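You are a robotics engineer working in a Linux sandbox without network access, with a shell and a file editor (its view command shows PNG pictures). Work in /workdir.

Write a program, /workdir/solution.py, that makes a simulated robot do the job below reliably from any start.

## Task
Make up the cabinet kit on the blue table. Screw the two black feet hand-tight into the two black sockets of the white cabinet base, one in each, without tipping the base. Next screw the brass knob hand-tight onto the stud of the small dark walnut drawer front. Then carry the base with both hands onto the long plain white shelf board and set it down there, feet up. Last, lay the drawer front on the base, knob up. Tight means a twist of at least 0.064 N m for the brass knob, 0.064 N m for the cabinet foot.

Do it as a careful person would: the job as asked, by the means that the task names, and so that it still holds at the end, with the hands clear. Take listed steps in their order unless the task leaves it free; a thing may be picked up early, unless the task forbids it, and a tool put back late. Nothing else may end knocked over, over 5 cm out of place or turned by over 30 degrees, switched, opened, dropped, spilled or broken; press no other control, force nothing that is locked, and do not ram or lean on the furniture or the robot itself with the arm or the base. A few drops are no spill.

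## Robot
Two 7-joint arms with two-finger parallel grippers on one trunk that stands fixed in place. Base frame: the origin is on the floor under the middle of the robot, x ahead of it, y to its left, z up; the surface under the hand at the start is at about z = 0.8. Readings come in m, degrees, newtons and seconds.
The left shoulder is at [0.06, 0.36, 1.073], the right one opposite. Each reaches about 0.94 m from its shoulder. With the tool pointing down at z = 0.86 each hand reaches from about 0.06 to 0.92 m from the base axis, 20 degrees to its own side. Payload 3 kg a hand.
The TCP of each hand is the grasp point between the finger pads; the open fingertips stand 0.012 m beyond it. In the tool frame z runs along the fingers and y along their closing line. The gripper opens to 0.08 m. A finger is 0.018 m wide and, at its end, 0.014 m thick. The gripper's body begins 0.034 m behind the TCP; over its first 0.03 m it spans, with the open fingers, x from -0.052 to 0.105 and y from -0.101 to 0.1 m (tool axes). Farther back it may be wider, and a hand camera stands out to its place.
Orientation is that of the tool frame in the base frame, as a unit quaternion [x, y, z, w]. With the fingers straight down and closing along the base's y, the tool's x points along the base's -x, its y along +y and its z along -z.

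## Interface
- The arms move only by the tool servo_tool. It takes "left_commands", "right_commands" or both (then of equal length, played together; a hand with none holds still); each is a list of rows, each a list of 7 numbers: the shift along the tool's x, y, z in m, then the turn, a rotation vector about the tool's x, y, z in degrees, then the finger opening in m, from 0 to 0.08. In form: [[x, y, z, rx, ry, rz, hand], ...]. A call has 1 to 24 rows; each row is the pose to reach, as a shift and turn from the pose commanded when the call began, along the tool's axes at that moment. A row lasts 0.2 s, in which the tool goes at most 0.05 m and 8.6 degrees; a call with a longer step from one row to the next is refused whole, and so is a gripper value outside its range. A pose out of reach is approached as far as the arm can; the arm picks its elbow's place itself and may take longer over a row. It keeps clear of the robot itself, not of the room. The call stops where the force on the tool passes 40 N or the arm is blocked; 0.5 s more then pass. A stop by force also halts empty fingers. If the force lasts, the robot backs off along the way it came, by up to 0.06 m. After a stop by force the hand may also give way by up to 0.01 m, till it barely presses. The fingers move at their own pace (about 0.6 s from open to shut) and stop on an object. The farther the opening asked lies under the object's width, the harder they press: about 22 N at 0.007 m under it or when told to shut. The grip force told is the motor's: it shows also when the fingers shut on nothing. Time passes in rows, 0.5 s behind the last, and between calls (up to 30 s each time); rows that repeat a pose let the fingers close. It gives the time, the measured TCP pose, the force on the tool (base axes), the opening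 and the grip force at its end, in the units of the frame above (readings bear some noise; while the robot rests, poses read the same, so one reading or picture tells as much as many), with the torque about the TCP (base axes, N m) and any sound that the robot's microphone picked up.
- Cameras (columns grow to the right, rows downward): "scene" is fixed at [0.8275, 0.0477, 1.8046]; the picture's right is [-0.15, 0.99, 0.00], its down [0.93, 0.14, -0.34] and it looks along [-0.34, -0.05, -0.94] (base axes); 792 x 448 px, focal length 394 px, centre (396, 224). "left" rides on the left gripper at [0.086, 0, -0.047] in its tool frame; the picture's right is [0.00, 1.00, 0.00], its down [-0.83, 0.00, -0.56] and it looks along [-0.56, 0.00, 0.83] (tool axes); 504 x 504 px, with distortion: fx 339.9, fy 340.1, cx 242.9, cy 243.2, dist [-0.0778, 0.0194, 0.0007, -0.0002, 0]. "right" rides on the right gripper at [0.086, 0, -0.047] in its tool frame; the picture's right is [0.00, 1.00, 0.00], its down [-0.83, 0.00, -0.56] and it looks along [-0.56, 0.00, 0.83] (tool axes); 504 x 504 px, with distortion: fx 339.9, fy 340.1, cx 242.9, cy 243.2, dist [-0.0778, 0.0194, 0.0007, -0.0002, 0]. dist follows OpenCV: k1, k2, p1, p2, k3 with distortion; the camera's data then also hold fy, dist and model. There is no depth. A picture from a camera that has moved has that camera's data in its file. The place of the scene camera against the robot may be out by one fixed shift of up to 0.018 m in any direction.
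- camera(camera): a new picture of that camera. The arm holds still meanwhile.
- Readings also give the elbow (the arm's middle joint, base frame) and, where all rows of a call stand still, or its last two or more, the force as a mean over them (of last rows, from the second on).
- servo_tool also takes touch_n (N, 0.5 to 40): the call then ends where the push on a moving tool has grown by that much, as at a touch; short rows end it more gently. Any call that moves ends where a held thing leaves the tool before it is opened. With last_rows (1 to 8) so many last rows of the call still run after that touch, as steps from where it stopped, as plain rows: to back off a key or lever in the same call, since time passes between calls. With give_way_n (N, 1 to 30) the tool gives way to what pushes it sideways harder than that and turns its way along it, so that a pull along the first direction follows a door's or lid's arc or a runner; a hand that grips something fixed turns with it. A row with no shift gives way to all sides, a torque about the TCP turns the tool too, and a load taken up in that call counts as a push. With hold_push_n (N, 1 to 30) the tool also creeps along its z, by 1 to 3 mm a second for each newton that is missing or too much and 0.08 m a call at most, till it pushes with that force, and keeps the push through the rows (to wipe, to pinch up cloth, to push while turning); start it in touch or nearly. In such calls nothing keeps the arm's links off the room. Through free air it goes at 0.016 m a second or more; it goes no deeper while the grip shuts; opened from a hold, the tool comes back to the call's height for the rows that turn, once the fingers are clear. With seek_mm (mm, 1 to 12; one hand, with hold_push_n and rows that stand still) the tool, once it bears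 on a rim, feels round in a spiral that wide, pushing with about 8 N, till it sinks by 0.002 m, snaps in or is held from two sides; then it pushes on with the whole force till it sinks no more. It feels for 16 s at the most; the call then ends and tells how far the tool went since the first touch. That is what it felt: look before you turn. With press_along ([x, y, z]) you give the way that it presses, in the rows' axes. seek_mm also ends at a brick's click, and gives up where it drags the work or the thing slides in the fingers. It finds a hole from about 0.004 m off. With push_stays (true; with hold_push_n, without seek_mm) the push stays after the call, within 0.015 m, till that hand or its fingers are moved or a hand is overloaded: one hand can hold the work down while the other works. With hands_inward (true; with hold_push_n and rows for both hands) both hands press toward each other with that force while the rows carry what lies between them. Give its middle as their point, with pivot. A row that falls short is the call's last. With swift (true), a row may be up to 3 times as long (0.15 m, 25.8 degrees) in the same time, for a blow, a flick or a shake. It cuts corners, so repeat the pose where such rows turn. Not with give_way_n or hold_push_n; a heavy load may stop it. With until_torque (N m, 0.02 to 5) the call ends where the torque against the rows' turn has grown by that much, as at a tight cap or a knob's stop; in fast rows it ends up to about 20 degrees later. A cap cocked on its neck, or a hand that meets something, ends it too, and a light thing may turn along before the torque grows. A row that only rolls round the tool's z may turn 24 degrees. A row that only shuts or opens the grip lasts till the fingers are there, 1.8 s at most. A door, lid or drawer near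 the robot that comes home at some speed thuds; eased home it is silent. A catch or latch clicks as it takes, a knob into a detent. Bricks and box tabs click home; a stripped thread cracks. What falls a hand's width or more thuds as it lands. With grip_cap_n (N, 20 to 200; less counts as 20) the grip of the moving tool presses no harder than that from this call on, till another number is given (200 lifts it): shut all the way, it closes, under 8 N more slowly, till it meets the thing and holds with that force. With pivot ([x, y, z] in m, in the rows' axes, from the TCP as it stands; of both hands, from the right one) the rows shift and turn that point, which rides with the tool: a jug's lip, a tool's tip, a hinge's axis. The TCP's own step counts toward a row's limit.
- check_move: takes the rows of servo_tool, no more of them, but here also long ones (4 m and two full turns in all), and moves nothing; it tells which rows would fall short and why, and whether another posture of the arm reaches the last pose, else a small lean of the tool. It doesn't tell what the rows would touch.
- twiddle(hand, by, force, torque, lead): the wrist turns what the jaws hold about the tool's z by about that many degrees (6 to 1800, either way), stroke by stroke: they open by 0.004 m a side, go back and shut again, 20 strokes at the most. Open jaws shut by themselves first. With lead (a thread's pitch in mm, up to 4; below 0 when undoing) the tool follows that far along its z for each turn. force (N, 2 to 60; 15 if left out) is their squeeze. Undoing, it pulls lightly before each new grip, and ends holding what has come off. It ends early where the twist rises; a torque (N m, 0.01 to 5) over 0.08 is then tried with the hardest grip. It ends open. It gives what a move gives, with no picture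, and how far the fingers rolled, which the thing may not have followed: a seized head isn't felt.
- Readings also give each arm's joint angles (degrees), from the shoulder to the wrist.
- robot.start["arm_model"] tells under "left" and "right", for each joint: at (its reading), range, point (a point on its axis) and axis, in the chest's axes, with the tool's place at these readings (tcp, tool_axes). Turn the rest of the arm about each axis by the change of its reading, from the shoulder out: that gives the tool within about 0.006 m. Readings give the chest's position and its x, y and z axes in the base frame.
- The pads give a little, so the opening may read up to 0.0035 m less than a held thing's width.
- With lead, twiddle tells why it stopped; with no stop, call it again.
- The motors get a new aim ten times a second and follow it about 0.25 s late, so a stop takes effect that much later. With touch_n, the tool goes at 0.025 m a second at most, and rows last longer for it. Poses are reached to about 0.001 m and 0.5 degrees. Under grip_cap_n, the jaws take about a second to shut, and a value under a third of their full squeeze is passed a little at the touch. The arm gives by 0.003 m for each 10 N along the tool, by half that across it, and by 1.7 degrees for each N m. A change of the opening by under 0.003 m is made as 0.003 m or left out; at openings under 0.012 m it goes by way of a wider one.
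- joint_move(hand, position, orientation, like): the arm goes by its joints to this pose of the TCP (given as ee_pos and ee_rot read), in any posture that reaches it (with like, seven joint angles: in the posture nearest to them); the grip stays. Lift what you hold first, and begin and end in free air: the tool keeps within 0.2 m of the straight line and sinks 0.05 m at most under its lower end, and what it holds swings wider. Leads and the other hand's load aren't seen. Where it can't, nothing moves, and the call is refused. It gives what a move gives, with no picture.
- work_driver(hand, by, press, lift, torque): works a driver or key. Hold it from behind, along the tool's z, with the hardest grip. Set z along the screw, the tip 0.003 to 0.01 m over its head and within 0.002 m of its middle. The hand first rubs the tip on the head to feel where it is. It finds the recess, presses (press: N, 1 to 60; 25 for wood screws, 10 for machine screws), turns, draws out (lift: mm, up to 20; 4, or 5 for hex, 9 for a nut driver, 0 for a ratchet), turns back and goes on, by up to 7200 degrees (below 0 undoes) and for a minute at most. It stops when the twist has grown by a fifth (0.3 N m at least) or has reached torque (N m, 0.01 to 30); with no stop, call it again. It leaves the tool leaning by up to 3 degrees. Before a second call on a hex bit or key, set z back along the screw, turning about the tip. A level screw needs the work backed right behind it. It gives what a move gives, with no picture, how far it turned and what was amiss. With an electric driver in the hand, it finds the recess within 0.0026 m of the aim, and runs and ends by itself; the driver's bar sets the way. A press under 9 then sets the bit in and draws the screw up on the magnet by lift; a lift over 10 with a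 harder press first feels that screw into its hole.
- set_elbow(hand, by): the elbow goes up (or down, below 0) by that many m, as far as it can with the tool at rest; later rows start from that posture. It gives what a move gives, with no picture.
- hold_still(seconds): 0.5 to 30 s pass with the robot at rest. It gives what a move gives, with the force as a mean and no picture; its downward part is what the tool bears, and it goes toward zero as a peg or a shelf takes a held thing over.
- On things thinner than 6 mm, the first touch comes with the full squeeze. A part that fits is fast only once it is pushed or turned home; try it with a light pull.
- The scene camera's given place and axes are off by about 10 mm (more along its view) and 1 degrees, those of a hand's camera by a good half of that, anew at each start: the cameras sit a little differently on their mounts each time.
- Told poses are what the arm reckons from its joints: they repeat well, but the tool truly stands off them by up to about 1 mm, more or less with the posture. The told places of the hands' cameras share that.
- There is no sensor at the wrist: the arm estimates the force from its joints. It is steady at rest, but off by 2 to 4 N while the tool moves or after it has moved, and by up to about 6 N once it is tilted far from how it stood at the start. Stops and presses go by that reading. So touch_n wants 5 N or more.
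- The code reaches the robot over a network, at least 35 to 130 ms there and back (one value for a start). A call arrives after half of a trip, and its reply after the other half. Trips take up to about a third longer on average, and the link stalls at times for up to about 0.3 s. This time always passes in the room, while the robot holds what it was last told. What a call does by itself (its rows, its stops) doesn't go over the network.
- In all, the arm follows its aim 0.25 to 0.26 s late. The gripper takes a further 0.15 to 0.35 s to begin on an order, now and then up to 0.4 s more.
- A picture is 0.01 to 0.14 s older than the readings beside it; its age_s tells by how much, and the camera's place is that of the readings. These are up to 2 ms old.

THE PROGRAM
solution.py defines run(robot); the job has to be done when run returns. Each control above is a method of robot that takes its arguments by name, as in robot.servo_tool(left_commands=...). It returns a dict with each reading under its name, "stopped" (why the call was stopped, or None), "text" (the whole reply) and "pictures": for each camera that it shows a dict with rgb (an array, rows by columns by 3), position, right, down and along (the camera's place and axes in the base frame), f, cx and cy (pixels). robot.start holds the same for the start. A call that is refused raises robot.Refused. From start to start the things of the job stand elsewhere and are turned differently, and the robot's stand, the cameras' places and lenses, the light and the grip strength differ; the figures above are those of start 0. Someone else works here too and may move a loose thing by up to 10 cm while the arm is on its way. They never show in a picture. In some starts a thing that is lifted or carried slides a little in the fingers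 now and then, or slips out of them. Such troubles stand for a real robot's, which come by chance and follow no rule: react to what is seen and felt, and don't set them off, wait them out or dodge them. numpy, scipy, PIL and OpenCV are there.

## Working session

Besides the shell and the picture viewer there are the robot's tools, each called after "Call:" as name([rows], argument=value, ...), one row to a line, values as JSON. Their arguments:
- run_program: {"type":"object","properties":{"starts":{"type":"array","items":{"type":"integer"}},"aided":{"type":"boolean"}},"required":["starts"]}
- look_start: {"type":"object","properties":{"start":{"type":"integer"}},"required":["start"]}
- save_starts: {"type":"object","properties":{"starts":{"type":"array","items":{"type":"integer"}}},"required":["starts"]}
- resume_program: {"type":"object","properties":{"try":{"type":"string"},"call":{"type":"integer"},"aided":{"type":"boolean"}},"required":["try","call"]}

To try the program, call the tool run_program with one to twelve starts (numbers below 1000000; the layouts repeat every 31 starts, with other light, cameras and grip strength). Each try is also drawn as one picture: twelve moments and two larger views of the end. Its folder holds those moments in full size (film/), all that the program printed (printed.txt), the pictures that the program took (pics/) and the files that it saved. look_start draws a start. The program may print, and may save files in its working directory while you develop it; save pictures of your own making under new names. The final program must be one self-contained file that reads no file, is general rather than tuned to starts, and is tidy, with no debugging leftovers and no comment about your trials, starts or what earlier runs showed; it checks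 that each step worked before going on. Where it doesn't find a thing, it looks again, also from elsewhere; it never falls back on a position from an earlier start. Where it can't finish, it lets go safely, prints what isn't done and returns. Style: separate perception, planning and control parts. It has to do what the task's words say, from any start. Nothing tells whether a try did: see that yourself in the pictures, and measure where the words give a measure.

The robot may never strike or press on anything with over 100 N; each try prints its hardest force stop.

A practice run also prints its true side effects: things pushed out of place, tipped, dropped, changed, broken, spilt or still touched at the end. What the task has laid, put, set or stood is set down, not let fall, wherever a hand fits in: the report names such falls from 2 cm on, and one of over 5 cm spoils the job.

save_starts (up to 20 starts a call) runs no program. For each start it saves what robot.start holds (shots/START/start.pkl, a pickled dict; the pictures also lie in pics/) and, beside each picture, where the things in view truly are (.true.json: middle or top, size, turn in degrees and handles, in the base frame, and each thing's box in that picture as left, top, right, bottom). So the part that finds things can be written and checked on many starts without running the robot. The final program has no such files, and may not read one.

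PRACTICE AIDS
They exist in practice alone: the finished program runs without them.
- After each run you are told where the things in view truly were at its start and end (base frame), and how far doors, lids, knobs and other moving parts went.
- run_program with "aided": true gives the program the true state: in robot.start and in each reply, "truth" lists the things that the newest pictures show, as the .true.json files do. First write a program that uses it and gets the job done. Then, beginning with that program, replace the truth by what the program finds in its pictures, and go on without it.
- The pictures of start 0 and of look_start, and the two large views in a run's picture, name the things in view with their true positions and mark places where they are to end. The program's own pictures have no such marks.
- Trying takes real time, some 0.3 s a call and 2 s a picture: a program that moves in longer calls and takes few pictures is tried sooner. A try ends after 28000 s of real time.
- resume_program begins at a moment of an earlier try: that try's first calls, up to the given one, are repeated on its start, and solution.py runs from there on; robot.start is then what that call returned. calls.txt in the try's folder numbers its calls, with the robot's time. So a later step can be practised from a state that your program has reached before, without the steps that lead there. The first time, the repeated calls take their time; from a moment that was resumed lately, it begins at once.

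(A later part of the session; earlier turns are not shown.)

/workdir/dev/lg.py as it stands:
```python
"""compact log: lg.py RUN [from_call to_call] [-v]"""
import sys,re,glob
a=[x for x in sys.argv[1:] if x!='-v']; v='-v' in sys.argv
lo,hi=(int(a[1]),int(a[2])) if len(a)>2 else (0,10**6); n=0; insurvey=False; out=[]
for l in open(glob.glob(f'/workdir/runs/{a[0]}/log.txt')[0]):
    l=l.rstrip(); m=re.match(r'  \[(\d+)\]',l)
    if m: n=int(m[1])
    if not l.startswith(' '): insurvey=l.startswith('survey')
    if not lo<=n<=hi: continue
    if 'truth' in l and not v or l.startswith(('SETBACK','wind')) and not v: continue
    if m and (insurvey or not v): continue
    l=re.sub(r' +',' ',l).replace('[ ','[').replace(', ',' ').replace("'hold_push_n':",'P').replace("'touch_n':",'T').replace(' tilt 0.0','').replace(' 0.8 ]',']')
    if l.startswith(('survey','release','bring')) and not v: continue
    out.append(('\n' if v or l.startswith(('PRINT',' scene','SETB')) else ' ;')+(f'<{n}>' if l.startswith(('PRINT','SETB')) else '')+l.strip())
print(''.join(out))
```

Call:
run_program(starts=[42,43,44,45,46,47,48,49,50,51], aided=true)

```text
start 42: the program ran to its end; ended at 415 s after 202 calls; force stops 0; side effects: none; picture: runs/023_start42/film.png
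truly, at the start (base frame, m): upturned cabinet base middle [0.75, -0.05, 0.815], turned -180.0 degrees; walnut drawer front middle [0.836, 0.238, 0.809], turned -136.0 degrees; white cabinet shelf middle [0.384, -0.156, 0.808], turned 87.0 degrees; brass knob middle [0.7, 0.15, 0.814], turned 90.0 degrees; meter power button middle [0.67, 0.365, 0.836], slid to -0.0 (shut 0.0, open 0.003); moisture meter middle [0.641, 0.365, 0.814], turned 90.0 degrees; cabinet foot middle [0.68, -0.25, 0.839], turned 90.0 degrees; driver direction slider middle [0.561, 0.516, 0.853], slid to 0.01 (shut 0.0, open 0.02); cordless driver middle [0.58, 0.537, 0.83], turned 90.0 degrees; cabinet foot middle [0.83, -0.25, 0.839], turned 90.0 degrees; cordless driver battery middle [0.688, 0.52, 0.83], turned 90.0 degrees; driver trigger middle [0.57, 0.555, 0.83], slid to -0.0 (shut 0.0, open 0.008); rubber mallet middle [0.305, 0.56, 0.829], turned -90.0 degrees
truly, at the end (base frame, m): upturned cabinet base middle [0.383, -0.157, 0.831], turned 88.0 degrees; walnut drawer front middle [0.383, -0.159, 0.843], turned 178.0 degrees; white cabinet shelf middle [0.384, -0.156, 0.808], turned 87.0 degrees; driver direction slider middle [0.561, 0.516, 0.853], slid to 0.01 (shut 0.0, open 0.02); first nail middle [0.392, 0.31, 0.854], slid to 0.0 (shut 0.0, open 0.02); nail batten middle [0.39, 0.37, 0.819], turned 92.0 degrees; cordless driver middle [0.58, 0.537, 0.83], turned 90.0 degrees; cabinet foot middle [0.381, -0.247, 0.885], turned -82.0 degrees; meter power button middle [0.67, 0.365, 0.836], slid to -0.0 (shut 0.0, open 0.003); driver trigger middle [0.57, 0.555, 0.83], slid to -0.0 (shut 0.0, open 0.008); moisture meter middle [0.641, 0.365, 0.814], turned 90.0 degrees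; rubber mallet middle [0.305, 0.56, 0.829], turned -90.0 degrees; cordless driver battery middle [0.688, 0.52, 0.83], turned 90.0 degrees; driver chuck middle [0.525, 0.628, 0.83], turned to -0.0 degrees (shut 0.0, open 360.0); brass knob middle [0.383, -0.159, 0.866], turned -105.0 degrees; fence lock lever middle [0.563, -0.765, 0.852], turned to -0.0 degrees (shut 0.0, open 70.0)
truly, parts that move: meter power button slides from 0 (shut) to 3 (open) mm: -0 at the start, -0 to -0 on the way, -0 at the end; driver direction slider slides from 0 (shut) to 20 (open) mm: 10 at the start, 10 to 10 on the way, 10 at the end; driver trigger slides from 0 (shut) to 8 (open) mm: -0 at the start, -0 to -0 on the way, -0 at the end; first nail slides from 0 (shut) to 20 (open) mm: 0 at the start, 0 to 0 on the way, 0 at the end; second nail slides from 0 (shut) to 20 (open) mm: 0 at the start, 0 to 0 on the way, 0 at the end; driver chuck turns from 0 (shut) to 360 (open) degrees: -0 at the start, -0 to -0 on the way, -0 at the end; third castor fork turns from 0 (shut) to 360 (open) degrees: 0 at the start, 0 to 0 on the way, 0 at the end; third castor wheel turns from 0 (shut) to 360 (open) degrees: -0 at the start, -0 to -0 on the way, -0 at the end
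The job is done.

start 43: the program ran to its end; ended at 390 s after 183 calls; force stops 0; side effects: none; picture: runs/023_start43/film.png
truly, at the start (base frame, m): upturned cabinet base middle [0.739, -0.025, 0.815], turned 19.0 degrees; walnut drawer front middle [0.827, 0.215, 0.809], turned -175.0 degrees; white cabinet shelf middle [0.4, -0.05, 0.808], turned 90.0 degrees; cabinet foot middle [0.68, -0.25, 0.839], turned 90.0 degrees; first nail middle [0.392, 0.31, 0.854], slid to 0.0 (shut 0.0, open 0.02); brass knob middle [0.7, 0.15, 0.814], turned 90.0 degrees; nail batten middle [0.39, 0.37, 0.819], turned 92.0 degrees; meter power button middle [0.67, 0.365, 0.836], slid to -0.0 (shut 0.0, open 0.003); moisture meter middle [0.641, 0.365, 0.814], turned 90.0 degrees; cabinet foot middle [0.83, -0.25, 0.839], turned 90.0 degrees; driver direction slider middle [0.561, 0.516, 0.853], slid to 0.01 (shut 0.0, open 0.02); cordless driver middle [0.58, 0.537, 0.83], turned 90.0 degrees; rubber mallet middle [0.305, 0.56, 0.829], turned -90.0 degrees
truly, at the end (base frame, m): upturned cabinet base middle [0.399, -0.05, 0.831], turned -89.0 degrees; walnut drawer front middle [0.4, -0.05, 0.843], turned -179.0 degrees; white cabinet shelf middle [0.4, -0.05, 0.808], turned 90.0 degrees; second nail middle [0.388, 0.43, 0.854], slid to 0.0 (shut 0.0, open 0.02); driver direction slider middle [0.561, 0.516, 0.853], slid to 0.01 (shut 0.0, open 0.02); first nail middle [0.392, 0.31, 0.854], slid to 0.0 (shut 0.0, open 0.02); nail batten middle [0.39, 0.37, 0.819], turned 92.0 degrees; cordless driver middle [0.58, 0.537, 0.83], turned 90.0 degrees; meter power button middle [0.67, 0.365, 0.836], slid to -0.0 (shut 0.0, open 0.003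); driver trigger middle [0.57, 0.555, 0.83], slid to -0.0 (shut 0.0, open 0.008); moisture meter middle [0.641, 0.365, 0.814], turned 90.0 degrees; rubber mallet middle [0.305, 0.56, 0.829], turned -90.0 degrees; cordless driver battery middle [0.688, 0.52, 0.83], turned 90.0 degrees; driver chuck middle [0.525, 0.628, 0.83], turned to -0.0 degrees (shut 0.0, open 360.0); cabinet foot middle [0.401, -0.14, 0.885], turned -76.0 degrees; cabinet foot middle [0.397, 0.04, 0.885], turned 179.0 degrees
truly, parts that move: first nail slides from 0 (shut) to 20 (open) mm: 0 at the start, 0 to 0 on the way, 0 at the end; meter power button slides from 0 (shut) to 3 (open) mm: -0 at the start, -0 to -0 on the way, -0 at the end; driver direction slider slides from 0 (shut) to 20 (open) mm: 10 at the start, 10 to 10 on the way, 10 at the end; second nail slides from 0 (shut) to 20 (open) mm: 0 at the start, 0 to 0 on the way, 0 at the end; driver trigger slides from 0 (shut) to 8 (open) mm: -0 at the start, -0 to -0 on the way, -0 at the end; driver chuck turns from 0 (shut) to 360 (open) degrees: -0 at the start, -0 to -0 on the way, -0 at the end; third castor fork turns from 0 (shut) to 360 (open) degrees: 0 at the start, 0 to 0 on the way, 0 at the end; third castor wheel turns from 0 (shut) to 360 (open) degrees: -0 at the start, -0 to -0 on the way, -0 at the end
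The job is done.

start 44: the program ran to its end; ended at 474 s after 223 calls; force stops 0; side effects: none; picture: runs/023_start44/film.png
truly, at the start (base frame, m): upturned cabinet base middle [0.7, -0.05, 0.815], turned -180.0 degrees; walnut drawer front middle [0.789, 0.193, 0.809], turned 138.0 degrees; white cabinet shelf middle [0.337, -0.045, 0.808], turned 85.0 degrees; cabinet foot middle [0.63, -0.25, 0.839], turned 90.0 degrees; brass knob middle [0.65, 0.15, 0.814], turned 90.0 degrees; meter power button middle [0.62, 0.365, 0.836], slid to -0.0 (shut 0.0, open 0.003); moisture meter middle [0.591, 0.365, 0.814], turned 90.0 degrees; nail batten middle [0.34, 0.37, 0.819], turned 92.0 degrees; cabinet foot middle [0.78, -0.25, 0.839], turned 90.0 degrees; driver direction slider middle [0.511, 0.516, 0.853], slid to 0.01 (shut 0.0, open 0.02); cordless driver middle [0.53, 0.537, 0.83], turned 90.0 degrees; rubber mallet middle [0.255, 0.56, 0.829], turned -90.0 degrees; cordless driver battery middle [0.638, 0.52, 0.83], turned 90.0 degrees
truly, at the end (base frame, m): upturned cabinet base middle [0.333, -0.096, 0.831], turned 86.0 degrees; walnut drawer front middle [0.334, -0.096, 0.843], turned -4.0 degrees; white cabinet shelf middle [0.337, -0.045, 0.808], turned 85.0 degrees; driver direction slider middle [0.511, 0.516, 0.853], slid to 0.01 (shut 0.0, open 0.02); meter power button middle [0.62, 0.365, 0.836], slid to -0.0 (shut 0.0, open 0.003); cordless driver middle [0.53, 0.537, 0.83], turned 90.0 degrees; moisture meter middle [0.591, 0.365, 0.814], turned 90.0 degrees; nail batten middle [0.34, 0.37, 0.819], turned 92.0 degrees; cordless driver battery middle [0.638, 0.52, 0.83], turned 90.0 degrees; rubber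 mallet middle [0.255, 0.56, 0.829], turned -90.0 degrees; cabinet foot middle [0.326, -0.186, 0.885], turned -82.0 degrees; table fence middle [0.535, -0.761, 0.82], slid to 0.0 (shut 0.0, open 0.42); brass knob middle [0.334, -0.096, 0.866], turned 153.0 degrees
truly, parts that move: meter power button slides from 0 (shut) to 3 (open) mm: -0 at the start, -0 to -0 on the way, -0 at the end; driver direction slider slides from 0 (shut) to 20 (open) mm: 10 at the start, 10 to 10 on the way, 10 at the end; first nail slides from 0 (shut) to 20 (open) mm: 0 at the start, 0 to 0 on the way, 0 at the end; third castor fork turns from 0 (shut) to 360 (open) degrees: 0 at the start, 0 to 0 on the way, 0 at the end; third castor wheel turns from 0 (shut) to 360 (open) degrees: -0 at the start, -0 to -0 on the way, -0 at the end; second castor fork turns from 0 (shut) to 360 (open) degrees: 0 at the start, 0 to 0 on the way, 0 at the end; second castor wheel turns from 0 (shut) to 360 (open) degrees: -0 at the start, -0 to -0 on the way, -0 at the end; table fence slides from 0 (shut) to 420 (open) mm: 0 at the start, 0 to 0 on the way, 0 at the end
Setback: the drawer front is not where it was
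The job is done.

start 45: the program ran to its end; ended at 385 s after 188 calls; force stops 0; side effects: none; picture: runs/023_start45/film.png
truly, at the start (base frame, m): upturned cabinet base middle [0.75, 0.0, 0.815], turned 180.0 degrees; walnut drawer front middle [0.792, 0.281, 0.809], turned -175.0 degrees; white cabinet shelf middle [0.4, 0.0, 0.808], turned 90.0 degrees; brass knob middle [0.7, 0.2, 0.814], turned 90.0 degrees; meter power button middle [0.67, 0.415, 0.836], slid to -0.0 (shut 0.0, open 0.003); moisture meter middle [0.641, 0.415, 0.814], turned 90.0 degrees; cabinet foot middle [0.68, -0.2, 0.839], turned 90.0 degrees; nail batten middle [0.39, 0.42, 0.819], turned 92.0 degrees; cordless driver middle [0.58, 0.587, 0.83], turned 90.0 degrees; cabinet foot middle [0.83, -0.2, 0.839], turned 90.0 degrees
truly, at the end (base frame, m): upturned cabinet base middle [0.4, 0.041, 0.831], turned 89.0 degrees; walnut drawer front middle [0.401, 0.039, 0.843], turned 179.0 degrees; white cabinet shelf middle [0.4, 0.0, 0.808], turned 90.0 degrees; nail batten middle [0.39, 0.42, 0.819], turned 92.0 degrees; meter power button middle [0.67, 0.415, 0.836], slid to -0.0 (shut 0.0, open 0.003); moisture meter middle [0.641, 0.415, 0.814], turned 90.0 degrees; cordless driver middle [0.58, 0.587, 0.83], turned 90.0 degrees; cabinet foot middle [0.402, 0.131, 0.885], turned -165.0 degrees; rubber mallet middle [0.305, 0.61, 0.829], turned -90.0 degrees; fence lock lever middle [0.562, -0.715, 0.852], turned to -0.0 degrees (shut 0.0, open 70.0); table fence middle [0.585, -0.711, 0.82], slid to 0.0 (shut 0.0, open 0.42); brass knob middle [0.401, 0.039, 0.866], turned -79.0 degrees; cabinet foot middle [0.398, -0.049, 0.885], turned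 -106.0 degrees
truly, parts that move: meter power button slides from 0 (shut) to 3 (open) mm: -0 at the start, -0 to -0 on the way, -0 at the end; first nail slides from 0 (shut) to 20 (open) mm: 0 at the start, 0 to 0 on the way, 0 at the end; third castor fork turns from 0 (shut) to 360 (open) degrees: 0 at the start, 0 to 0 on the way, 0 at the end; third castor wheel turns from 0 (shut) to 360 (open) degrees: -0 at the start, -0 to -0 on the way, -0 at the end; second castor fork turns from 0 (shut) to 360 (open) degrees: 0 at the start, 0 to 0 on the way, 0 at the end; second castor wheel turns from 0 (shut) to 360 (open) degrees: -0 at the start, -0 to -0 on the way, -0 at the end; table fence slides from 0 (shut) to 420 (open) mm: 0 at the start, 0 to 0 on the way, 0 at the end; fence lock lever turns from 0 (shut) to 70 (open) degrees: -0 at the start, -0 to -0 on the way, -0 at the end
The job is done.

start 46: the program ran to its end; ended at 395 s after 182 calls; force stops 0; side effects: none; picture: runs/023_start46/film.png
truly, at the start (base frame, m): upturned cabinet base middle [0.7, -0.1, 0.815], turned -180.0 degrees; walnut drawer front middle [0.765, 0.216, 0.809], turned 84.0 degrees; white cabinet shelf middle [0.36, -0.139, 0.808], turned 92.0 degrees; cabinet foot middle [0.63, -0.3, 0.839], turned 90.0 degrees; meter power button middle [0.62, 0.315, 0.836], slid to -0.0 (shut 0.0, open 0.003); moisture meter middle [0.591, 0.315, 0.814], turned 90.0 degrees; brass knob middle [0.65, 0.1, 0.814], turned 90.0 degrees; cabinet foot middle [0.78, -0.3, 0.839], turned 90.0 degrees; cordless driver battery middle [0.638, 0.47, 0.83], turned 90.0 degrees; cordless driver middle [0.53, 0.487, 0.83], turned 90.0 degrees; nail batten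 middle [0.34, 0.32, 0.819], turned 92.0 degrees
truly, at the end (base frame, m): upturned cabinet base middle [0.36, -0.14, 0.831], turned 93.0 degrees; walnut drawer front middle [0.361, -0.14, 0.843], turned 4.0 degrees; white cabinet shelf middle [0.36, -0.139, 0.808], turned 92.0 degrees; driver direction slider middle [0.511, 0.466, 0.853], slid to 0.01 (shut 0.0, open 0.02); cordless driver middle [0.53, 0.487, 0.83], turned 90.0 degrees; driver trigger middle [0.52, 0.505, 0.83], slid to -0.0 (shut 0.0, open 0.008); meter power button middle [0.62, 0.315, 0.836], slid to -0.0 (shut 0.0, open 0.003); cordless driver battery middle [0.638, 0.47, 0.83], turned 90.0 degrees; moisture meter middle [0.591, 0.315, 0.814], turned 90.0 degrees; driver chuck middle [0.475, 0.578, 0.83], turned to -0.0 degrees (shut 0.0, open 360.0); cabinet foot middle [0.366, -0.229, 0.885], turned -74.0 degrees; nail batten middle [0.34, 0.32, 0.819], turned 92.0 degrees; rubber mallet middle [0.255, 0.51, 0.829], turned -90.0 degrees; brass knob middle [0.361, -0.14, 0.866], turned -158.0 degrees; printer power button middle [0.62, 0.712, 0.848], slid to -0.0 (shut 0.0, open 0.003); tape cover middle [0.545, 0.74, 0.857], turned to -0.0 degrees (shut 0.0, open 100.0)
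truly, parts that move: meter power button slides from 0 (shut) to 3 (open) mm: -0 at the start, -0 to -0 on the way, -0 at the end; first nail slides from 0 (shut) to 20 (open) mm: 0 at the start, 0 to 0 on the way, 0 at the end; second nail slides from 0 (shut) to 20 (open) mm: 0 at the start, 0 to 0 on the way, 0 at the end; driver direction slider slides from 0 (shut) to 20 (open) mm: 10 at the start, 10 to 10 on the way, 10 at the end; driver chuck turns from 0 (shut) to 360 (open) degrees: -0 at the start, -0 to -0 on the way, -0 at the end; printer power button slides from 0 (shut) to 3 (open) mm: -0 at the start, -0 to -0 on the way, -0 at the end; tape cover turns from 0 (shut) to 100 (open) degrees: -0 at the start, -0 to -0 on the way, -0 at the end; third castor fork turns from 0 (shut) to 360 (open) degrees: 0 at the start, 0 to 0 on the way, 0 at the end
The job is done.

start 47: the program ran to its end; ended at 384 s after 181 calls; force stops 0; side effects: none; picture: runs/023_start47/film.png
truly, at the start (base frame, m): upturned cabinet base middle [0.75, -0.1, 0.815], turned -180.0 degrees; walnut drawer front middle [0.807, 0.181, 0.809], turned -98.0 degrees; white cabinet shelf middle [0.386, -0.138, 0.808], turned 79.0 degrees; meter power button middle [0.67, 0.315, 0.836], slid to -0.0 (shut 0.0, open 0.003); cabinet foot middle [0.68, -0.3, 0.839], turned 90.0 degrees; moisture meter middle [0.641, 0.315, 0.814], turned 90.0 degrees; nail batten middle [0.39, 0.32, 0.819], turned 92.0 degrees; brass knob middle [0.7, 0.1, 0.814], turned 90.0 degrees; driver direction slider middle [0.561, 0.466, 0.853], slid to 0.01 (shut 0.0, open 0.02); cordless driver middle [0.58, 0.487, 0.83], turned 90.0 degrees; driver trigger middle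 [0.57, 0.505, 0.83], slid to -0.0 (shut 0.0, open 0.008); cordless driver battery middle [0.688, 0.47, 0.83], turned 90.0 degrees; cabinet foot middle [0.83, -0.3, 0.839], turned 90.0 degrees; driver chuck middle [0.525, 0.578, 0.83], turned to -0.0 degrees (shut 0.0, open 360.0)
truly, at the end (base frame, m): upturned cabinet base middle [0.386, -0.138, 0.831], turned 80.0 degrees; walnut drawer front middle [0.387, -0.138, 0.843], turned 171.0 degrees; white cabinet shelf middle [0.386, -0.138, 0.808], turned 79.0 degrees; driver direction slider middle [0.561, 0.466, 0.853], slid to 0.01 (shut 0.0, open 0.02); cordless driver middle [0.58, 0.487, 0.83], turned 90.0 degrees; driver trigger middle [0.57, 0.505, 0.83], slid to -0.0 (shut 0.0, open 0.008); first nail middle [0.392, 0.26, 0.854], slid to 0.0 (shut 0.0, open 0.02); nail batten middle [0.39, 0.32, 0.819], turned 92.0 degrees; driver chuck middle [0.525, 0.578, 0.83], turned to -0.0 degrees (shut 0.0, open 360.0); cabinet foot middle [0.371, -0.227, 0.885], turned -86.0 degrees; meter power button middle [0.67, 0.315, 0.836], slid to -0.0 (shut 0.0, open 0.003); moisture meter middle [0.641, 0.315, 0.814], turned 90.0 degrees; cordless driver battery middle [0.688, 0.47, 0.83], turned 90.0 degrees; rubber mallet middle [0.305, 0.51, 0.829], turned -90.0 degrees; brass knob middle [0.387, -0.138, 0.866], turned -153.0 degrees; hammer middle [0.43, 0.62, 0.816], turned 90.0 degrees
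truly, parts that move: meter power button slides from 0 (shut) to 3 (open) mm: -0 at the start, -0 to -0 on the way, -0 at the end; driver direction slider slides from 0 (shut) to 20 (open) mm: 10 at the start, 10 to 10 on the way, 10 at the end; driver trigger slides from 0 (shut) to 8 (open) mm: -0 at the start, -0 to -0 on the way, -0 at the end; driver chuck turns from 0 (shut) to 360 (open) degrees: -0 at the start, -0 to -0 on the way, -0 at the end; first nail slides from 0 (shut) to 20 (open) mm: 0 at the start, 0 to 0 on the way, 0 at the end; second nail slides from 0 (shut) to 20 (open) mm: 0 at the start, 0 to 0 on the way, 0 at the end; third castor fork turns from 0 (shut) to 360 (open) degrees: 0 at the start, 0 to 0 on the way, 0 at the end; third castor wheel turns from 0 (shut) to 360 (open) degrees: -0 at the start, -0 to -0 on the way, -0 at the end
The job is done.

start 48: the program ran to its end; ended at 420 s after 201 calls; force stops 0; side effects: none; picture: runs/023_start48/film.png
truly, at the start (base frame, m): upturned cabinet base middle [0.7, -0.1, 0.815], turned -180.0 degrees; walnut drawer front middle [0.731, 0.182, 0.809], turned 87.0 degrees; white cabinet shelf middle [0.35, -0.1, 0.808], turned 90.0 degrees; brass knob middle [0.65, 0.1, 0.814], turned 90.0 degrees; meter power button middle [0.62, 0.315, 0.836], slid to -0.0 (shut 0.0, open 0.003); moisture meter middle [0.591, 0.315, 0.814], turned 90.0 degrees; cabinet foot middle [0.63, -0.3, 0.839], turned 90.0 degrees; nail batten middle [0.34, 0.32, 0.819], turned 92.0 degrees; cordless driver battery middle [0.638, 0.47, 0.83], turned 90.0 degrees; cordless driver middle [0.53, 0.487, 0.83], turned 90.0 degrees; cabinet foot middle [0.78, -0.3, 0.839],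 turned 90.0 degrees
truly, at the end (base frame, m): upturned cabinet base middle [0.349, -0.1, 0.831], turned 91.0 degrees; walnut drawer front middle [0.348, -0.098, 0.843], turned 1.0 degrees; white cabinet shelf middle [0.35, -0.1, 0.808], turned 90.0 degrees; driver direction slider middle [0.511, 0.466, 0.853], slid to 0.01 (shut 0.0, open 0.02); cordless driver middle [0.53, 0.487, 0.83], turned 90.0 degrees; driver trigger middle [0.52, 0.505, 0.83], slid to -0.0 (shut 0.0, open 0.008); meter power button middle [0.62, 0.315, 0.836], slid to -0.0 (shut 0.0, open 0.003); cordless driver battery middle [0.638, 0.47, 0.83], turned 90.0 degrees; moisture meter middle [0.591, 0.315, 0.814], turned 90.0 degrees; nail batten middle [0.34, 0.32, 0.819], turned 92.0 degrees; cabinet foot middle [0.351, -0.19, 0.885], turned -87.0 degrees; rubber mallet middle [0.255, 0.51, 0.829], turned -90.0 degrees; printer power button middle [0.62, 0.712, 0.848], slid to -0.0 (shut 0.0, open 0.003); tape cover middle [0.545, 0.74, 0.857], turned to -0.0 degrees (shut 0.0, open 100.0); hammer middle [0.38, 0.62, 0.816], turned 90.0 degrees; brass knob middle [0.348, -0.098, 0.866], turned -157.0 degrees
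truly, parts that move: meter power button slides from 0 (shut) to 3 (open) mm: -0 at the start, -0 to -0 on the way, -0 at the end; first nail slides from 0 (shut) to 20 (open) mm: 0 at the start, 0 to 0 on the way, 0 at the end; second nail slides from 0 (shut) to 20 (open) mm: 0 at the start, 0 to 0 on the way, 0 at the end; driver direction slider slides from 0 (shut) to 20 (open) mm: 10 at the start, 10 to 10 on the way, 10 at the end; driver trigger slides from 0 (shut) to 8 (open) mm: -0 at the start, -0 to -0 on the way, -0 at the end; driver chuck turns from 0 (shut) to 360 (open) degrees: -0 at the start, -0 to -0 on the way, -0 at the end; printer power button slides from 0 (shut) to 3 (open) mm: -0 at the start, -0 to -0 on the way, -0 at the end; tape cover turns from 0 (shut) to 100 (open) degrees: -0 at the start, -0 to -0 on the way, -0 at the end
Setback: stopped in row 5 (left hand): the held thing left the tool; the commanded pose is now the measured one
The job is done.

start 49: the program ran to its end; ended at 501 s after 238 calls; force stops 1, the hardest at 62 N; side effects: none; picture: runs/023_start49/film.png
truly, at the start (base frame, m): upturned cabinet base middle [0.75, -0.05, 0.815], turned -180.0 degrees; walnut drawer front middle [0.813, 0.198, 0.809], turned 101.0 degrees; white cabinet shelf middle [0.4, -0.05, 0.808], turned 90.0 degrees; cabinet foot middle [0.68, -0.25, 0.839], turned 90.0 degrees; first nail middle [0.392, 0.31, 0.854], slid to 0.0 (shut 0.0, open 0.02); brass knob middle [0.7, 0.15, 0.814], turned 90.0 degrees; nail batten middle [0.39, 0.37, 0.819], turned 92.0 degrees; cabinet foot middle [0.83, -0.25, 0.839], turned 90.0 degrees; meter power button middle [0.67, 0.365, 0.836], slid to -0.0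 (shut 0.0, open 0.003); moisture meter middle [0.641, 0.365, 0.814], turned 90.0 degrees; cordless driver middle [0.58, 0.537, 0.83], turned 90.0 degrees; cordless driver battery middle [0.688, 0.52, 0.83], turned 90.0 degrees
truly, at the end (base frame, m): upturned cabinet base middle [0.4, -0.051, 0.831], turned 92.0 degrees; walnut drawer front middle [0.402, -0.052, 0.843], turned 1.0 degrees; white cabinet shelf middle [0.4, -0.05, 0.808], turned 90.0 degrees; first nail middle [0.392, 0.31, 0.854], slid to 0.0 (shut 0.0, open 0.02); nail batten middle [0.39, 0.37, 0.819], turned 92.0 degrees; cordless driver middle [0.58, 0.537, 0.83], turned 90.0 degrees; meter power button middle [0.67, 0.365, 0.836], slid to -0.0 (shut 0.0, open 0.003); moisture meter middle [0.641, 0.365, 0.814], turned 90.0 degrees; cordless driver battery middle [0.688, 0.52, 0.83], turned 90.0 degrees; cabinet foot middle [0.403, -0.141, 0.885], turned -84.0 degrees; cabinet foot middle [0.398, 0.039, 0.885], turned -161.0 degrees; table fence middle [0.585, -0.761, 0.82], slid to 0.0 (shut 0.0, open 0.42)
truly, parts that move: first nail slides from 0 (shut) to 20 (open) mm: 0 at the start, 0 to 0 on the way, 0 at the end; meter power button slides from 0 (shut) to 3 (open) mm: -0 at the start, -0 to -0 on the way, -0 at the end; second nail slides from 0 (shut) to 20 (open) mm: 0 at the start, 0 to 0 on the way, 0 at the end; third castor fork turns from 0 (shut) to 360 (open) degrees: 0 at the start, 0 to 0 on the way, 0 at the end; third castor wheel turns from 0 (shut) to 360 (open) degrees: -0 at the start, -0 to -0 on the way, -0 at the end; second castor fork turns from 0 (shut) to 360 (open) degrees: 0 at the start, 0 to 0 on the way, 0 at the end; second castor wheel turns from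 0 (shut) to 360 (open) degrees: -0 at the start, -0 to -0 on the way, -0 at the end; table fence slides from 0 (shut) to 420 (open) mm: 0 at the start, 0 to 0 on the way, 0 at the end
Setback: a hand fell short of its goal
Setback: stopped in row 3 (left hand): the force on the tool passed its limit at 62 N (the readings are from after the s
Setback: stopped in row 5 (left hand): the held thing left the tool; the commanded pose is now the measured one
The job is done.

start 50: the program ran to its end; ended at 388 s after 187 calls; force stops 0; side effects: none; picture: runs/023_start50/film.png
truly, at the start (base frame, m): upturned cabinet base middle [0.7, 0.0, 0.815], turned 180.0 degrees; walnut drawer front middle [0.789, 0.306, 0.809], turned -101.0 degrees; white cabinet shelf middle [0.35, 0.0, 0.808], turned 90.0 degrees; cabinet foot middle [0.63, -0.2, 0.839], turned 90.0 degrees; brass knob middle [0.65, 0.2, 0.814], turned 90.0 degrees; meter power button middle [0.62, 0.415, 0.836], slid to -0.0 (shut 0.0, open 0.003); moisture meter middle [0.591, 0.415, 0.814], turned 90.0 degrees; nail batten middle [0.34, 0.42, 0.819], turned 92.0 degrees; cabinet foot middle [0.78, -0.2, 0.839], turned 90.0 degrees; cordless driver middle [0.53, 0.587, 0.83], turned 90.0 degrees; rubber mallet middle [0.255, 0.61, 0.829], turned -90.0 degrees; cordless driver battery middle [0.638, 0.57, 0.83], turned 90.0 degrees
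truly, at the end (base frame, m): upturned cabinet base middle [0.35, -0.081, 0.831], turned 91.0 degrees; walnut drawer front middle [0.35, -0.083, 0.843], turned -179.0 degrees; white cabinet shelf middle [0.35, 0.0, 0.808], turned 90.0 degrees; meter power button middle [0.62, 0.415, 0.836], slid to -0.0 (shut 0.0, open 0.003); moisture meter middle [0.591, 0.415, 0.814], turned 90.0 degrees; nail batten middle [0.34, 0.42, 0.819], turned 92.0 degrees; cordless driver middle [0.53, 0.587, 0.83], turned 90.0 degrees; cordless driver battery middle [0.638, 0.57, 0.83], turned 90.0 degrees; cabinet foot middle [0.352, -0.171, 0.885], turned -80.0 degrees; rubber mallet middle [0.255, 0.61, 0.829], turned -90.0 degrees; table fence middle [0.535, -0.711, 0.82], slid to 0.0 (shut 0.0, open 0.42); brass knob middle [0.35, -0.083, 0.866], turned -157.0 degrees
truly, parts that move: meter power button slides from 0 (shut) to 3 (open) mm: -0 at the start, -0 to -0 on the way, -0 at the end; first nail slides from 0 (shut) to 20 (open) mm: 0 at the start, 0 to 0 on the way, 0 at the end; third castor fork turns from 0 (shut) to 360 (open) degrees: 0 at the start, 0 to 0 on the way, 0 at the end; third castor wheel turns from 0 (shut) to 360 (open) degrees: -0 at the start, -0 to -0 on the way, -0 at the end; second castor fork turns from 0 (shut) to 360 (open) degrees: 0 at the start, 0 to 0 on the way, 0 at the end; second castor wheel turns from 0 (shut) to 360 (open) degrees: -0 at the start, -0 to -0 on the way, -0 at the end; table fence slides from 0 (shut) to 420 (open) mm: 0 at the start, 0 to 0 on the way, 0 at the end
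The job is done.

start 51: the program ran to its end; ended at 469 s after 224 calls; force stops 1, the hardest at 40 N; side effects: none; picture: runs/023_start51/film.png
truly, at the start (base frame, m): upturned cabinet base middle [0.75, -0.05, 0.815], turned 180.0 degrees; walnut drawer front middle [0.812, 0.198, 0.809], turned -65.0 degrees; white cabinet shelf middle [0.4, -0.05, 0.808], turned 90.0 degrees; cabinet foot middle [0.68, -0.25, 0.839], turned 90.0 degrees; first nail middle [0.392, 0.31, 0.854], slid to 0.0 (shut 0.0, open 0.02); nail batten middle [0.39, 0.37, 0.819], turned 92.0 degrees; brass knob middle [0.7, 0.15, 0.814], turned 90.0 degrees; meter power button middle [0.67, 0.365, 0.836], slid to -0.0 (shut 0.0, open 0.003); moisture meter middle [0.641, 0.365, 0.814], turned 90.0 degrees; cabinet foot middle [0.83, -0.25, 0.839], turned 90.0 degrees; cordless driver middle [0.58, 0.537, 0.83], turned 90.0 degrees
truly, at the end (base frame, m): upturned cabinet base middle [0.397, -0.051, 0.831], turned 87.0 degrees; walnut drawer front middle [0.398, -0.051, 0.843], turned 177.0 degrees; white cabinet shelf middle [0.4, -0.05, 0.808], turned 90.0 degrees; first nail middle [0.392, 0.31, 0.854], slid to 0.0 (shut 0.0, open 0.02); nail batten middle [0.39, 0.37, 0.819], turned 92.0 degrees; cordless driver middle [0.58, 0.537, 0.83], turned 90.0 degrees; meter power button middle [0.67, 0.365, 0.836], slid to -0.0 (shut 0.0, open 0.003); moisture meter middle [0.641, 0.365, 0.814], turned 90.0 degrees; cordless driver battery middle [0.688, 0.52, 0.83], turned 90.0 degrees; cabinet foot middle [0.392, -0.141, 0.885], turned -93.0 degrees; cabinet foot middle [0.401, 0.039, 0.885], turned -166.0 degrees; table fence middle [0.585,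 -0.761, 0.82], slid to 0.0 (shut 0.0, open 0.42)
truly, parts that move: first nail slides from 0 (shut) to 20 (open) mm: 0 at the start, 0 to 0 on the way, 0 at the end; meter power button slides from 0 (shut) to 3 (open) mm: -0 at the start, -0 to -0 on the way, -0 at the end; second nail slides from 0 (shut) to 20 (open) mm: 0 at the start, 0 to 0 on the way, 0 at the end; third castor fork turns from 0 (shut) to 360 (open) degrees: 0 at the start, 0 to 0 on the way, 0 at the end; third castor wheel turns from 0 (shut) to 360 (open) degrees: -0 at the start, -0 to -0 on the way, -0 at the end; second castor wheel turns from 0 (shut) to 360 (open) degrees: -0 at the start, -0 to -0 on the way, -0 at the end; table fence slides from 0 (shut) to 420 (open) mm: 0 at the start, 0 to 0 on the way, 0 at the end
Setback: stopped in row 4 (right hand): the force on the tool passed its limit at 40 N (the readings are from after the 
The job is done.
```

```bash
cd /workdir/dev && python3 st.py 023; python3 t17.py 023 2>&1 | tail -6
```

```text
023_start42 t4.6 0 -0 5 SWING -9 7 t4.7 -0 -0 7 DRAG t0.8 t4.2 IS_AT -0 True 3 1 3 CARRY LAY_F t-0.7 | min foot 0.59 base 0.73 socket 0.7 like 0.8 tilt 1
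023_start43 t4.6 -1 1 5! SWING -4 6 t4.5 -0 -0 6 t2.8 1 0 7 CARRY LAY_F t-0.2 | min foot 0.66 knob 0.61 like 0.79 tilt 1
023_start44 held[-3.3,2.8,11.4]/3.0 t3.7 0 1! SWING -8 6 t4.9 -0 0 6 held[3.0,-0.0,7.2]/22.8 held[-1.3,-0.2,4.3]/24.4 <109 AGAIN FAILED drawer front 0.0 [0. 0. 0.]> <109 Setback: the drawer front is not where it was> t11.8 DRAG t0.5 t2.8 4 -0 3 CARRY LAY_F t0.4 | min foot 0.58 knob 0.57 like 0.8  
023_start45 t5.3 0 0 2 2! SWING -12 4 t4.6 -0 1 2 7 t3.1 12 0 4 CARRY LAY_F t-0.2 | min foot 0.57 base 0.73 knob 0.61 like 0.78  
023_start46 t4.9 0 0 7! SWING -3 6 t4.4 0 0 7 t2.8 2 0 5 CARRY LAY_F t0.9 | min foot 0.63 knob 0.56 like 0.8  
023_start47 t5.4 -0 1 6 SWING -11 6 t4.4 0 0! t3.1 2 0 5 CARRY LAY_F t0.6 | min foot 0.61 knob 0.51 like 0.8  
023_start48 t4.5 0 0 6 SWING -16 6 t4.4 1 1 7 t3.2 4 0 -0 4 CARRY LAY_F <170 Setback: stopped in row 5 (left hand): the held thing left the tool; the commanded pose is now > LAY_F t-0.4 | min foot 0.6 knob 0.73 like 0.8 tilt 1
023_start49 t4.1 -0 1 5 SWING <50 Setback: a hand fell short of its goal> t4.6 -0 0 7 RETIG 0 6 t3.3 4 0 <138 Setback: stopped in row 3 (left hand): the force on the tool passed its limit at 62 N (the read> IS_AT 0 True -0 3 CARRY LAY_F <207 Setback: stopped in row 5 (left hand): the held thing left the tool; the commanded pose is now > LAY_F t0.6 | min foot 0.54 like 0.81  
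023_start50 t4.6 0 0 4 SWING -5 5 t4.8 0 0 7 t3.0 3 -0 2 6 CARRY LAY_F t-0.1 | min foot 0.59 knob 0.73 like 0.78  
023_start51 t4.4 -1 0 3! SWING -16 5! t4.3 -0 -0 7! t2.8 2 0 4 CARRY <153 Setback: stopped in row 4 (right hand): the force on the tool passed its limit at 40 N (the rea> RETIG 0 -0 4 RETIG -0 0! LAY_F t1.1 | min foot 0.56 base 0.44 knob 0.61 like 0.81  
foot 20 seat xy, mid xy, tilt xy, dz
 [-0.04 -0.11 -0.86 -0.09  0.47  0.14 -0.32] 
 [0.59 0.92 0.77 0.82 0.28 0.75 0.53]
knob 10 seat xy, mid xy, tilt xy, dz
 [ 0.69 -0.43  0.46  0.15  0.75  0.19 -0.19] 
 [0.64 0.35 0.85 0.24 0.46 0.22 0.97]
```

```bash
cd /workdir/dev && python3 lg.py 023_start49 45 52 -v | cut -c1-210; echo ....; python3 lg.py 023_start49 121 141 -v | cut -c1-230
```

```text
[45] shot 17 right
again foot 0.54 dz 0.2 err [0.9 -1.2]
[46] t 101.3 11 {T 10} r [0.6637 -0.0564 0.9016] roll 145/140 lean 0.2 F [0.0 -0.4 1.6] Tz 0.01 w 0.0799
truth foot [0.663 -0.056 0.869] -78.0 0
[47] t 103.2 1 r [0.6635 -0.0562 0.9017] roll 145/140 lean 0.2 F [0.3 -0.6 1.2] Tz 0.01 w 0.0558
truth foot [0.686 0.007 0.87] -146.0 0
truth base [0.711 -0.08 0.815] 106.0 0
[48] t 109.3 24 r [0.6858 0.006 0.9011] roll 69/70 lean 0.7 F [0.6 -2.3 0.6] Tz 0.0 w 0.0558
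truth foot [0.704 0.01 0.869] -157.0 0
truth base [0.712 -0.08 0.815] 95.0 0
[49] t 111.6 6 r [0.7046 0.0088 0.9064] roll 53/54 lean 1.1 F [-1.8 -0.3 3.5] Tz 0.52 w 0.0544
truth foot [0.705 0.009 0.869] -158.0 0
truth base [0.712 -0.081 0.815] 95.0 0
[50] t 112.5 1 r [0.7054 0.0083 0.9061] roll 52/53 lean 0.0 F [-2.8 -0.7 10.3] Tz 0.61 w 0.0544
<50>SETBACK in swing a hand fell short of its goal
<50>SETBACK in arrange a hand fell short of its goal
<50>SETBACK in fit_part a hand fell short of its goal
<50>PRINT Setback: a hand fell short of its goal
let_go
release
[51] t 114.8 1 r [0.7057 0.0083 0.9043] roll 51/52 lean 0.5 F [-1.2 -1.4 1.2] Tz 0.06 w 0.0799
[52] t 116.0 3 r [0.7058 0.0073 0.9533] roll 51/52 lean 0.5 F [0.0 -0.2 -0.2] Tz -0.07 w 0.0799
....

[121] t 261.6 11 l [0.8117 0.2082 0.8484] roll 144/150 lean 0.1 F [1.5 -2.2 0.5] Tz -0.02 w 0.0306
truth knob [0.812 0.208 0.846] 96.0 0
[122] t 262.4 1 l [0.8115 0.2083 0.8518] roll 144/150 lean 0.1 F [1.2 -2.0 0.3] Tz -0.05 w 0.0306
[123] shot 45 left
again knob 0.82 dz -0.7
held [1. 0.4 0. ] tilt 0.7 err [-0.6 -1.6 0.1] 0
again front 1.0 dz -1.9 err [-0.5 0.9] 0.2
seat err [0.1 -0.9 0. ] by board [-0.5 0.9 0. ]
truth knob [0.814 0.199 0.845] 96.0 0
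[124] t 263.6 1 l [0.8136 0.1991 0.8512] roll 145/150 lean 0.3 F [1.6 -0.4 0.1] Tz 0.18 w 0.0306
truth front [0.815 0.198 0.809] 101.0 0
truth knob [0.815 0.199 0.836] 96.0 0
[125] t 266.0 11 {T 6} l [0.8146 0.1991 0.842] roll 145/150 lean 0.3 F [0.2 -3.3 0.7] Tz 0.16 w 0.0306 TOUCH
touch 3.3
wind drawer front 0 470.0 5
truth front [0.815 0.197 0.809] 100.0 0
truth knob [0.815 0.197 0.835] -47.0 0
[126] t 270.6 20 {P 5} l [0.8146 0.1966 0.8407] roll 1/14 lean 0.5 F [1.7 1.6 4.6] Tz -0.04 w 0.0306
truth front [0.813 0.198 0.809] 99.0 0
truth knob [0.813 0.198 0.834] 170.0 0
[127] t 275.2 20 {P 5} l [0.8119 0.1977 0.8405] roll -142/-124 lean 0.0 F [0.4 -0.3 5.3] Tz 0.0 w 0.0306
truth knob [0.813 0.198 0.834] 169.0 0
[128] t 276.9 1 l [0.8119 0.1977 0.8404] roll -142/-124 lean 0.0 F [1.1 -0.7 1.2] Tz 0.03 w 0.0547
[129] t 282.3 24 l [0.813 0.1981 0.8437] roll 28/37 lean 0.5 F [1.0 -1.7 -0.4] Tz -0.01 w 0.0547
[130] t 286.3 17 l [0.8134 0.1967 0.8397] roll 145/147 lean 0.4 F [1.7 -0.3 0.2] Tz 0.2 w 0.0547
truth front [0.814 0.198 0.809] 99.0 0
truth knob [0.814 0.198 0.834] 169.0 0
[131] t 288.4 1 l [0.8134 0.1969 0.8394] roll 145/146 lean 0.4 F [2.3 -0.3 0.4] Tz 0.18 w 0.0306
truth front [0.816 0.197 0.809] 98.0 0
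truth knob [0.816 0.197 0.833] 78.0 0
[132] t 291.6 13 {P 5} l [0.8143 0.1969 0.8388] roll 53/60 lean 0.4 F [-1.3 1.0 7.6] Tz 0.08 w 0.0306
truth front [0.814 0.196 0.809] 98.0 0
truth knob [0.814 0.196 0.833] -14.0 0
[133] t 294.8 13 {P 5} l [0.8138 0.1971 0.8383] roll -38/-26 lean 0.2 F [0.9 -2.7 3.8] Tz 0.02 w 0.0306
wind drawer front 0 64 12
truth front [0.815 0.197 0.809] 97.0 0
truth knob [0.815 0.197 0.833] -78.0 0
[134] t 297.2 9 {P 12} l [0.8155 0.1966 0.8377] roll -102/-88 lean 0.0 F [-1.8 -0.2 11.2] Tz 0.15 w 0.0306
tighten drawer front 0
[135] shot 46 left
again front 0.97 dz -1.5 err [-1.6 -1.5] 0.4
turned 3.7 Tz 0.15
wind drawer front 0 7 12
truth knob [0.815 0.197 0.832] -85.0 0
[136] t 298.7 3 {P 12} l [0.8156 0.1965 0.8377] roll -109/-95 lean 0.0 F [-4.1 -2.0 13.3] Tz 0.15 w 0.0306
[137] shot 47 left
again front 1.0 dz -1.6 err [-1.9 -1.4] 0.4
turned 0.1 Tz 0.15
wind drawer front 0 7 12
truth front [0.815 0.193 0.81] 96.0 1
truth knob [0.815 0.193 0.833] -89.0 1
[138] t 300.5 3 {P 12} l [0.8162 0.193 0.8382] roll -116/-101 lean 0.6 F [-1.0 -3.4 0.7] Tz 0.05 w 0.0306 stopped in row 3 (left hand): the force on the tool passed its limit at 62 N (the readings are from after the stop); the com
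<138>SETBACK in wind stopped in row 3 (left hand): the force on the tool passed its limit at 62 N (the readings are from after the stop); the commanded pose is now the measured one
<138>SETBACK in tighten stopped in row 3 (left hand): the force on the tool passed its limit at 62 N (the readings are from after the stop); the commanded pose is now the measured one
<138>SETBACK in fit_part stopped in row 3 (left hand): the force on the tool passed its limit at 62 N (the readings are from after the stop); the commanded pose is now the measured one
<138>PRINT Setback: stopped in row 3 (left hand): the force on the tool passed its limit at 62 N (the readings are from after the stop); the commanded pose is now the measured one
let_go
release
truth front [0.815 0.193 0.809] 96.0 0
truth knob [0.815 0.193 0.832] -89.0 0
[139] t 301.5 1 l [0.8163 0.1929 0.8395] roll -116/-101 lean 0.6 F [0.4 -3.2 0.6] Tz 0.03 w 0.0547
[140] t 302.7 3 l [0.816 0.1937 0.8939] roll -116/-102 lean 0.7 F [0.9 -2.3 1.5] Tz -0.07 w 0.0547
survey
```

```bash
cd /workdir/dev && python3 lg.py 023_start51 137 155 -v | grep -v "truth foot" | cut -c1-300
```

```text
[137] shot 49 right
again base 0.87 dz -0.5 err [0.6 -0.4] 0.0
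[138] t 287.8 3 {T 10} l [0.6301 0.0546 0.9168] roll 40/53 lean 0.2 F [0.4 0.3 0.2] Tz 0.06 w 0.08 r [0.8252 -0.1994 0.9177] roll 90/89 lean 0.2 F [-0.2 -1.2 -0.2] Tz 0.11 w 0.0798
[139] t 292.6 21 {T 10} l [0.6307 0.0543 0.8175] roll 40/56 lean 0.3 F [0.0 -1.2 -0.1] Tz -0.03 w 0.08 r [0.8248 -0.2003 0.8171] roll 90/89 lean 0.4 F [0.4 -1.1 -0.4] Tz -0.01 w 0.0798
[140] t 293.8 3 l [0.6358 0.0496 0.817] roll 41/56 lean 0.6 F [-0.3 0.9 -1.2] Tz -0.01 w 0.08 r [0.8196 -0.1938 0.8175] roll 90/88 lean 0.1 F [0.9 -1.7 0.5] Tz 0.03 w 0.0798
truth base [0.728 -0.075 0.815] 91.0 0
[141] t 296.0 8 {P 24} l [0.6407 0.0453 0.8159] roll 41/56 lean 0.5 F [-17.8 18.9 7.5] Tz -0.29 w 0.08 r [0.8156 -0.1948 0.8171] roll 89/87 lean 0.6 F [15.1 -17.9 -3.7] Tz 0.02 w 0.08 span 0.2971
truth base [0.728 -0.072 0.83] 91.0 1
[142] t 297.4 4 {P 24} l [0.6403 0.0478 0.8293] roll 40/56 lean 0.9 F [-14.5 18.4 -4.4] Tz -0.35 w 0.08 r [0.8153 -0.1924 0.8332] roll 89/87 lean 0.6 F [12.6 -19.5 -4.9] Tz -0.19 w 0.08 span 0.2972
truth base [0.728 -0.073 0.85] 91.0 0
[143] t 298.8 4 {P 24} l [0.6404 0.0472 0.8516] roll 40/55 lean 0.9 F [-14.5 18.4 -4.6] Tz -0.55 w 0.08 r [0.8145 -0.1934 0.8526] roll 89/87 lean 0.5 F [16.2 -18.7 -5.5] Tz -0.27 w 0.08 span 0.2970
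truth base [0.681 -0.069 0.851] 91.0 1
[144] t 300.1 4 {P 24} l [0.5943 0.0514 0.8545] roll 42/57 lean 1.3 F [-14.9 19.7 -5.3] Tz -0.28 w 0.08 r [0.7679 -0.1896 0.8512] roll 87/85 lean 0.5 F [15.4 -20.3 -5.2] Tz 0.05 w 0.08 span 0.2970
truth base [0.635 -0.066 0.851] 91.0 0
[145] t 301.5 4 {P 24} l [0.5476 0.0544 0.8529] roll 44/59 lean 1.1 F [-12.0 19.7 -4.7] Tz -0.24 w 0.08 r [0.7216 -0.1864 0.8536] roll 86/84 lean 0.6 F [14.2 -20.1 -6.0] Tz -0.01 w 0.08 span 0.2971
truth base [0.587 -0.063 0.851] 91.0 0
[146] t 303.1 4 {P 24} l [0.5009 0.0582 0.853] roll 46/60 lean 1.0 F [-13.0 19.1 -3.8] Tz -0.19 w 0.08 r [0.6731 -0.1837 0.8526] roll 84/82 lean 0.6 F [13.4 -20.5 -5.4] Tz 0.21 w 0.08 span 0.2969
truth base [0.542 -0.059 0.851] 91.0 1
[147] t 304.4 4 {P 24} l [0.4558 0.0619 0.8533] roll 48/61 lean 1.0 F [-13.1 18.3 -4.2] Tz 0.03 w 0.08 r [0.6277 -0.1804 0.8521] roll 83/80 lean 0.5 F [12.7 -19.0 -4.9] Tz 0.35 w 0.08 span 0.2971
truth base [0.494 -0.056 0.85] 91.0 0
[148] t 305.8 4 {P 24} l [0.4072 0.0645 0.8526] roll 52/62 lean 1.3 F [-11.1 20.7 -2.6] Tz 0.23 w 0.08 r [0.5794 -0.1777 0.8524] roll 81/78 lean 0.6 F [13.0 -21.1 -5.2] Tz 0.45 w 0.08 span 0.2972
truth base [0.449 -0.053 0.85] 91.0 0
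[149] t 307.2 4 {P 24} l [0.3626 0.0686 0.8526] roll 55/61 lean 1.2 F [-11.7 21.0 -3.4] Tz 0.26 w 0.08 r [0.5339 -0.1741 0.8528] roll 79/76 lean 0.7 F [12.3 -21.3 -4.9] Tz 0.34 w 0.08 span 0.2971
truth base [0.4 -0.05 0.85] 90.0 0
[150] t 308.8 4 {P 24} l [0.315 0.0713 0.8524] roll 59/58 lean 1.1 F [-9.3 19.2 -4.6] Tz 0.32 w 0.08 r [0.4852 -0.1719 0.8521] roll 76/73 lean 0.7 F [12.5 -20.0 -5.4] Tz 0.24 w 0.08 span 0.2968
truth base [0.401 -0.05 0.84] 90.0 0
[151] t 310.2 4 {P 24} l [0.316 0.0719 0.843] roll 59/62 lean 1.2 F [-10.2 19.8 -4.0] Tz 0.26 w 0.08 r [0.4858 -0.1716 0.8428] roll 76/73 lean 0.5 F [10.6 -21.0 -3.7] Tz 0.54 w 0.08 span 0.2969
truth base [0.401 -0.05 0.831] 90.0 0
[152] t 311.8 4 {P 24} l [0.3158 0.071 0.8328] roll 59/66 lean 1.0 F [0.5 0.0 -0.5] Tz -0.01 w 0.08 r [0.4863 -0.1723 0.834] roll 76/72 lean 0.7 F [1.9 -3.5 -0.6] Tz 0.21 w 0.08 span 0.2971 stopped in row 4 (right hand): the force on the tool passed its limit at 40 N (the readings are from after the
[153] t 313.5 6 l [0.2998 0.0831 0.834] roll 60/62 lean 1.0 F [0.4 0.3 0.2] Tz -0.03 w 0.08 r [0.5026 -0.1833 0.8339] roll 78/74 lean 0.6 F [-0.9 -0.2 0.5] Tz 0.09 w 0.0798
<153>SETBACK in carry_base stopped in row 4 (right hand): the force on the tool passed its limit at 40 N (the readings are from after the stop); the commanded pose is now the measured one
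<153>PRINT Setback: stopped in row 4 (right hand): the force on the tool passed its limit at 40 N (the readings are from after the stop); the commanded pose is now the measured one
let_go
survey
```

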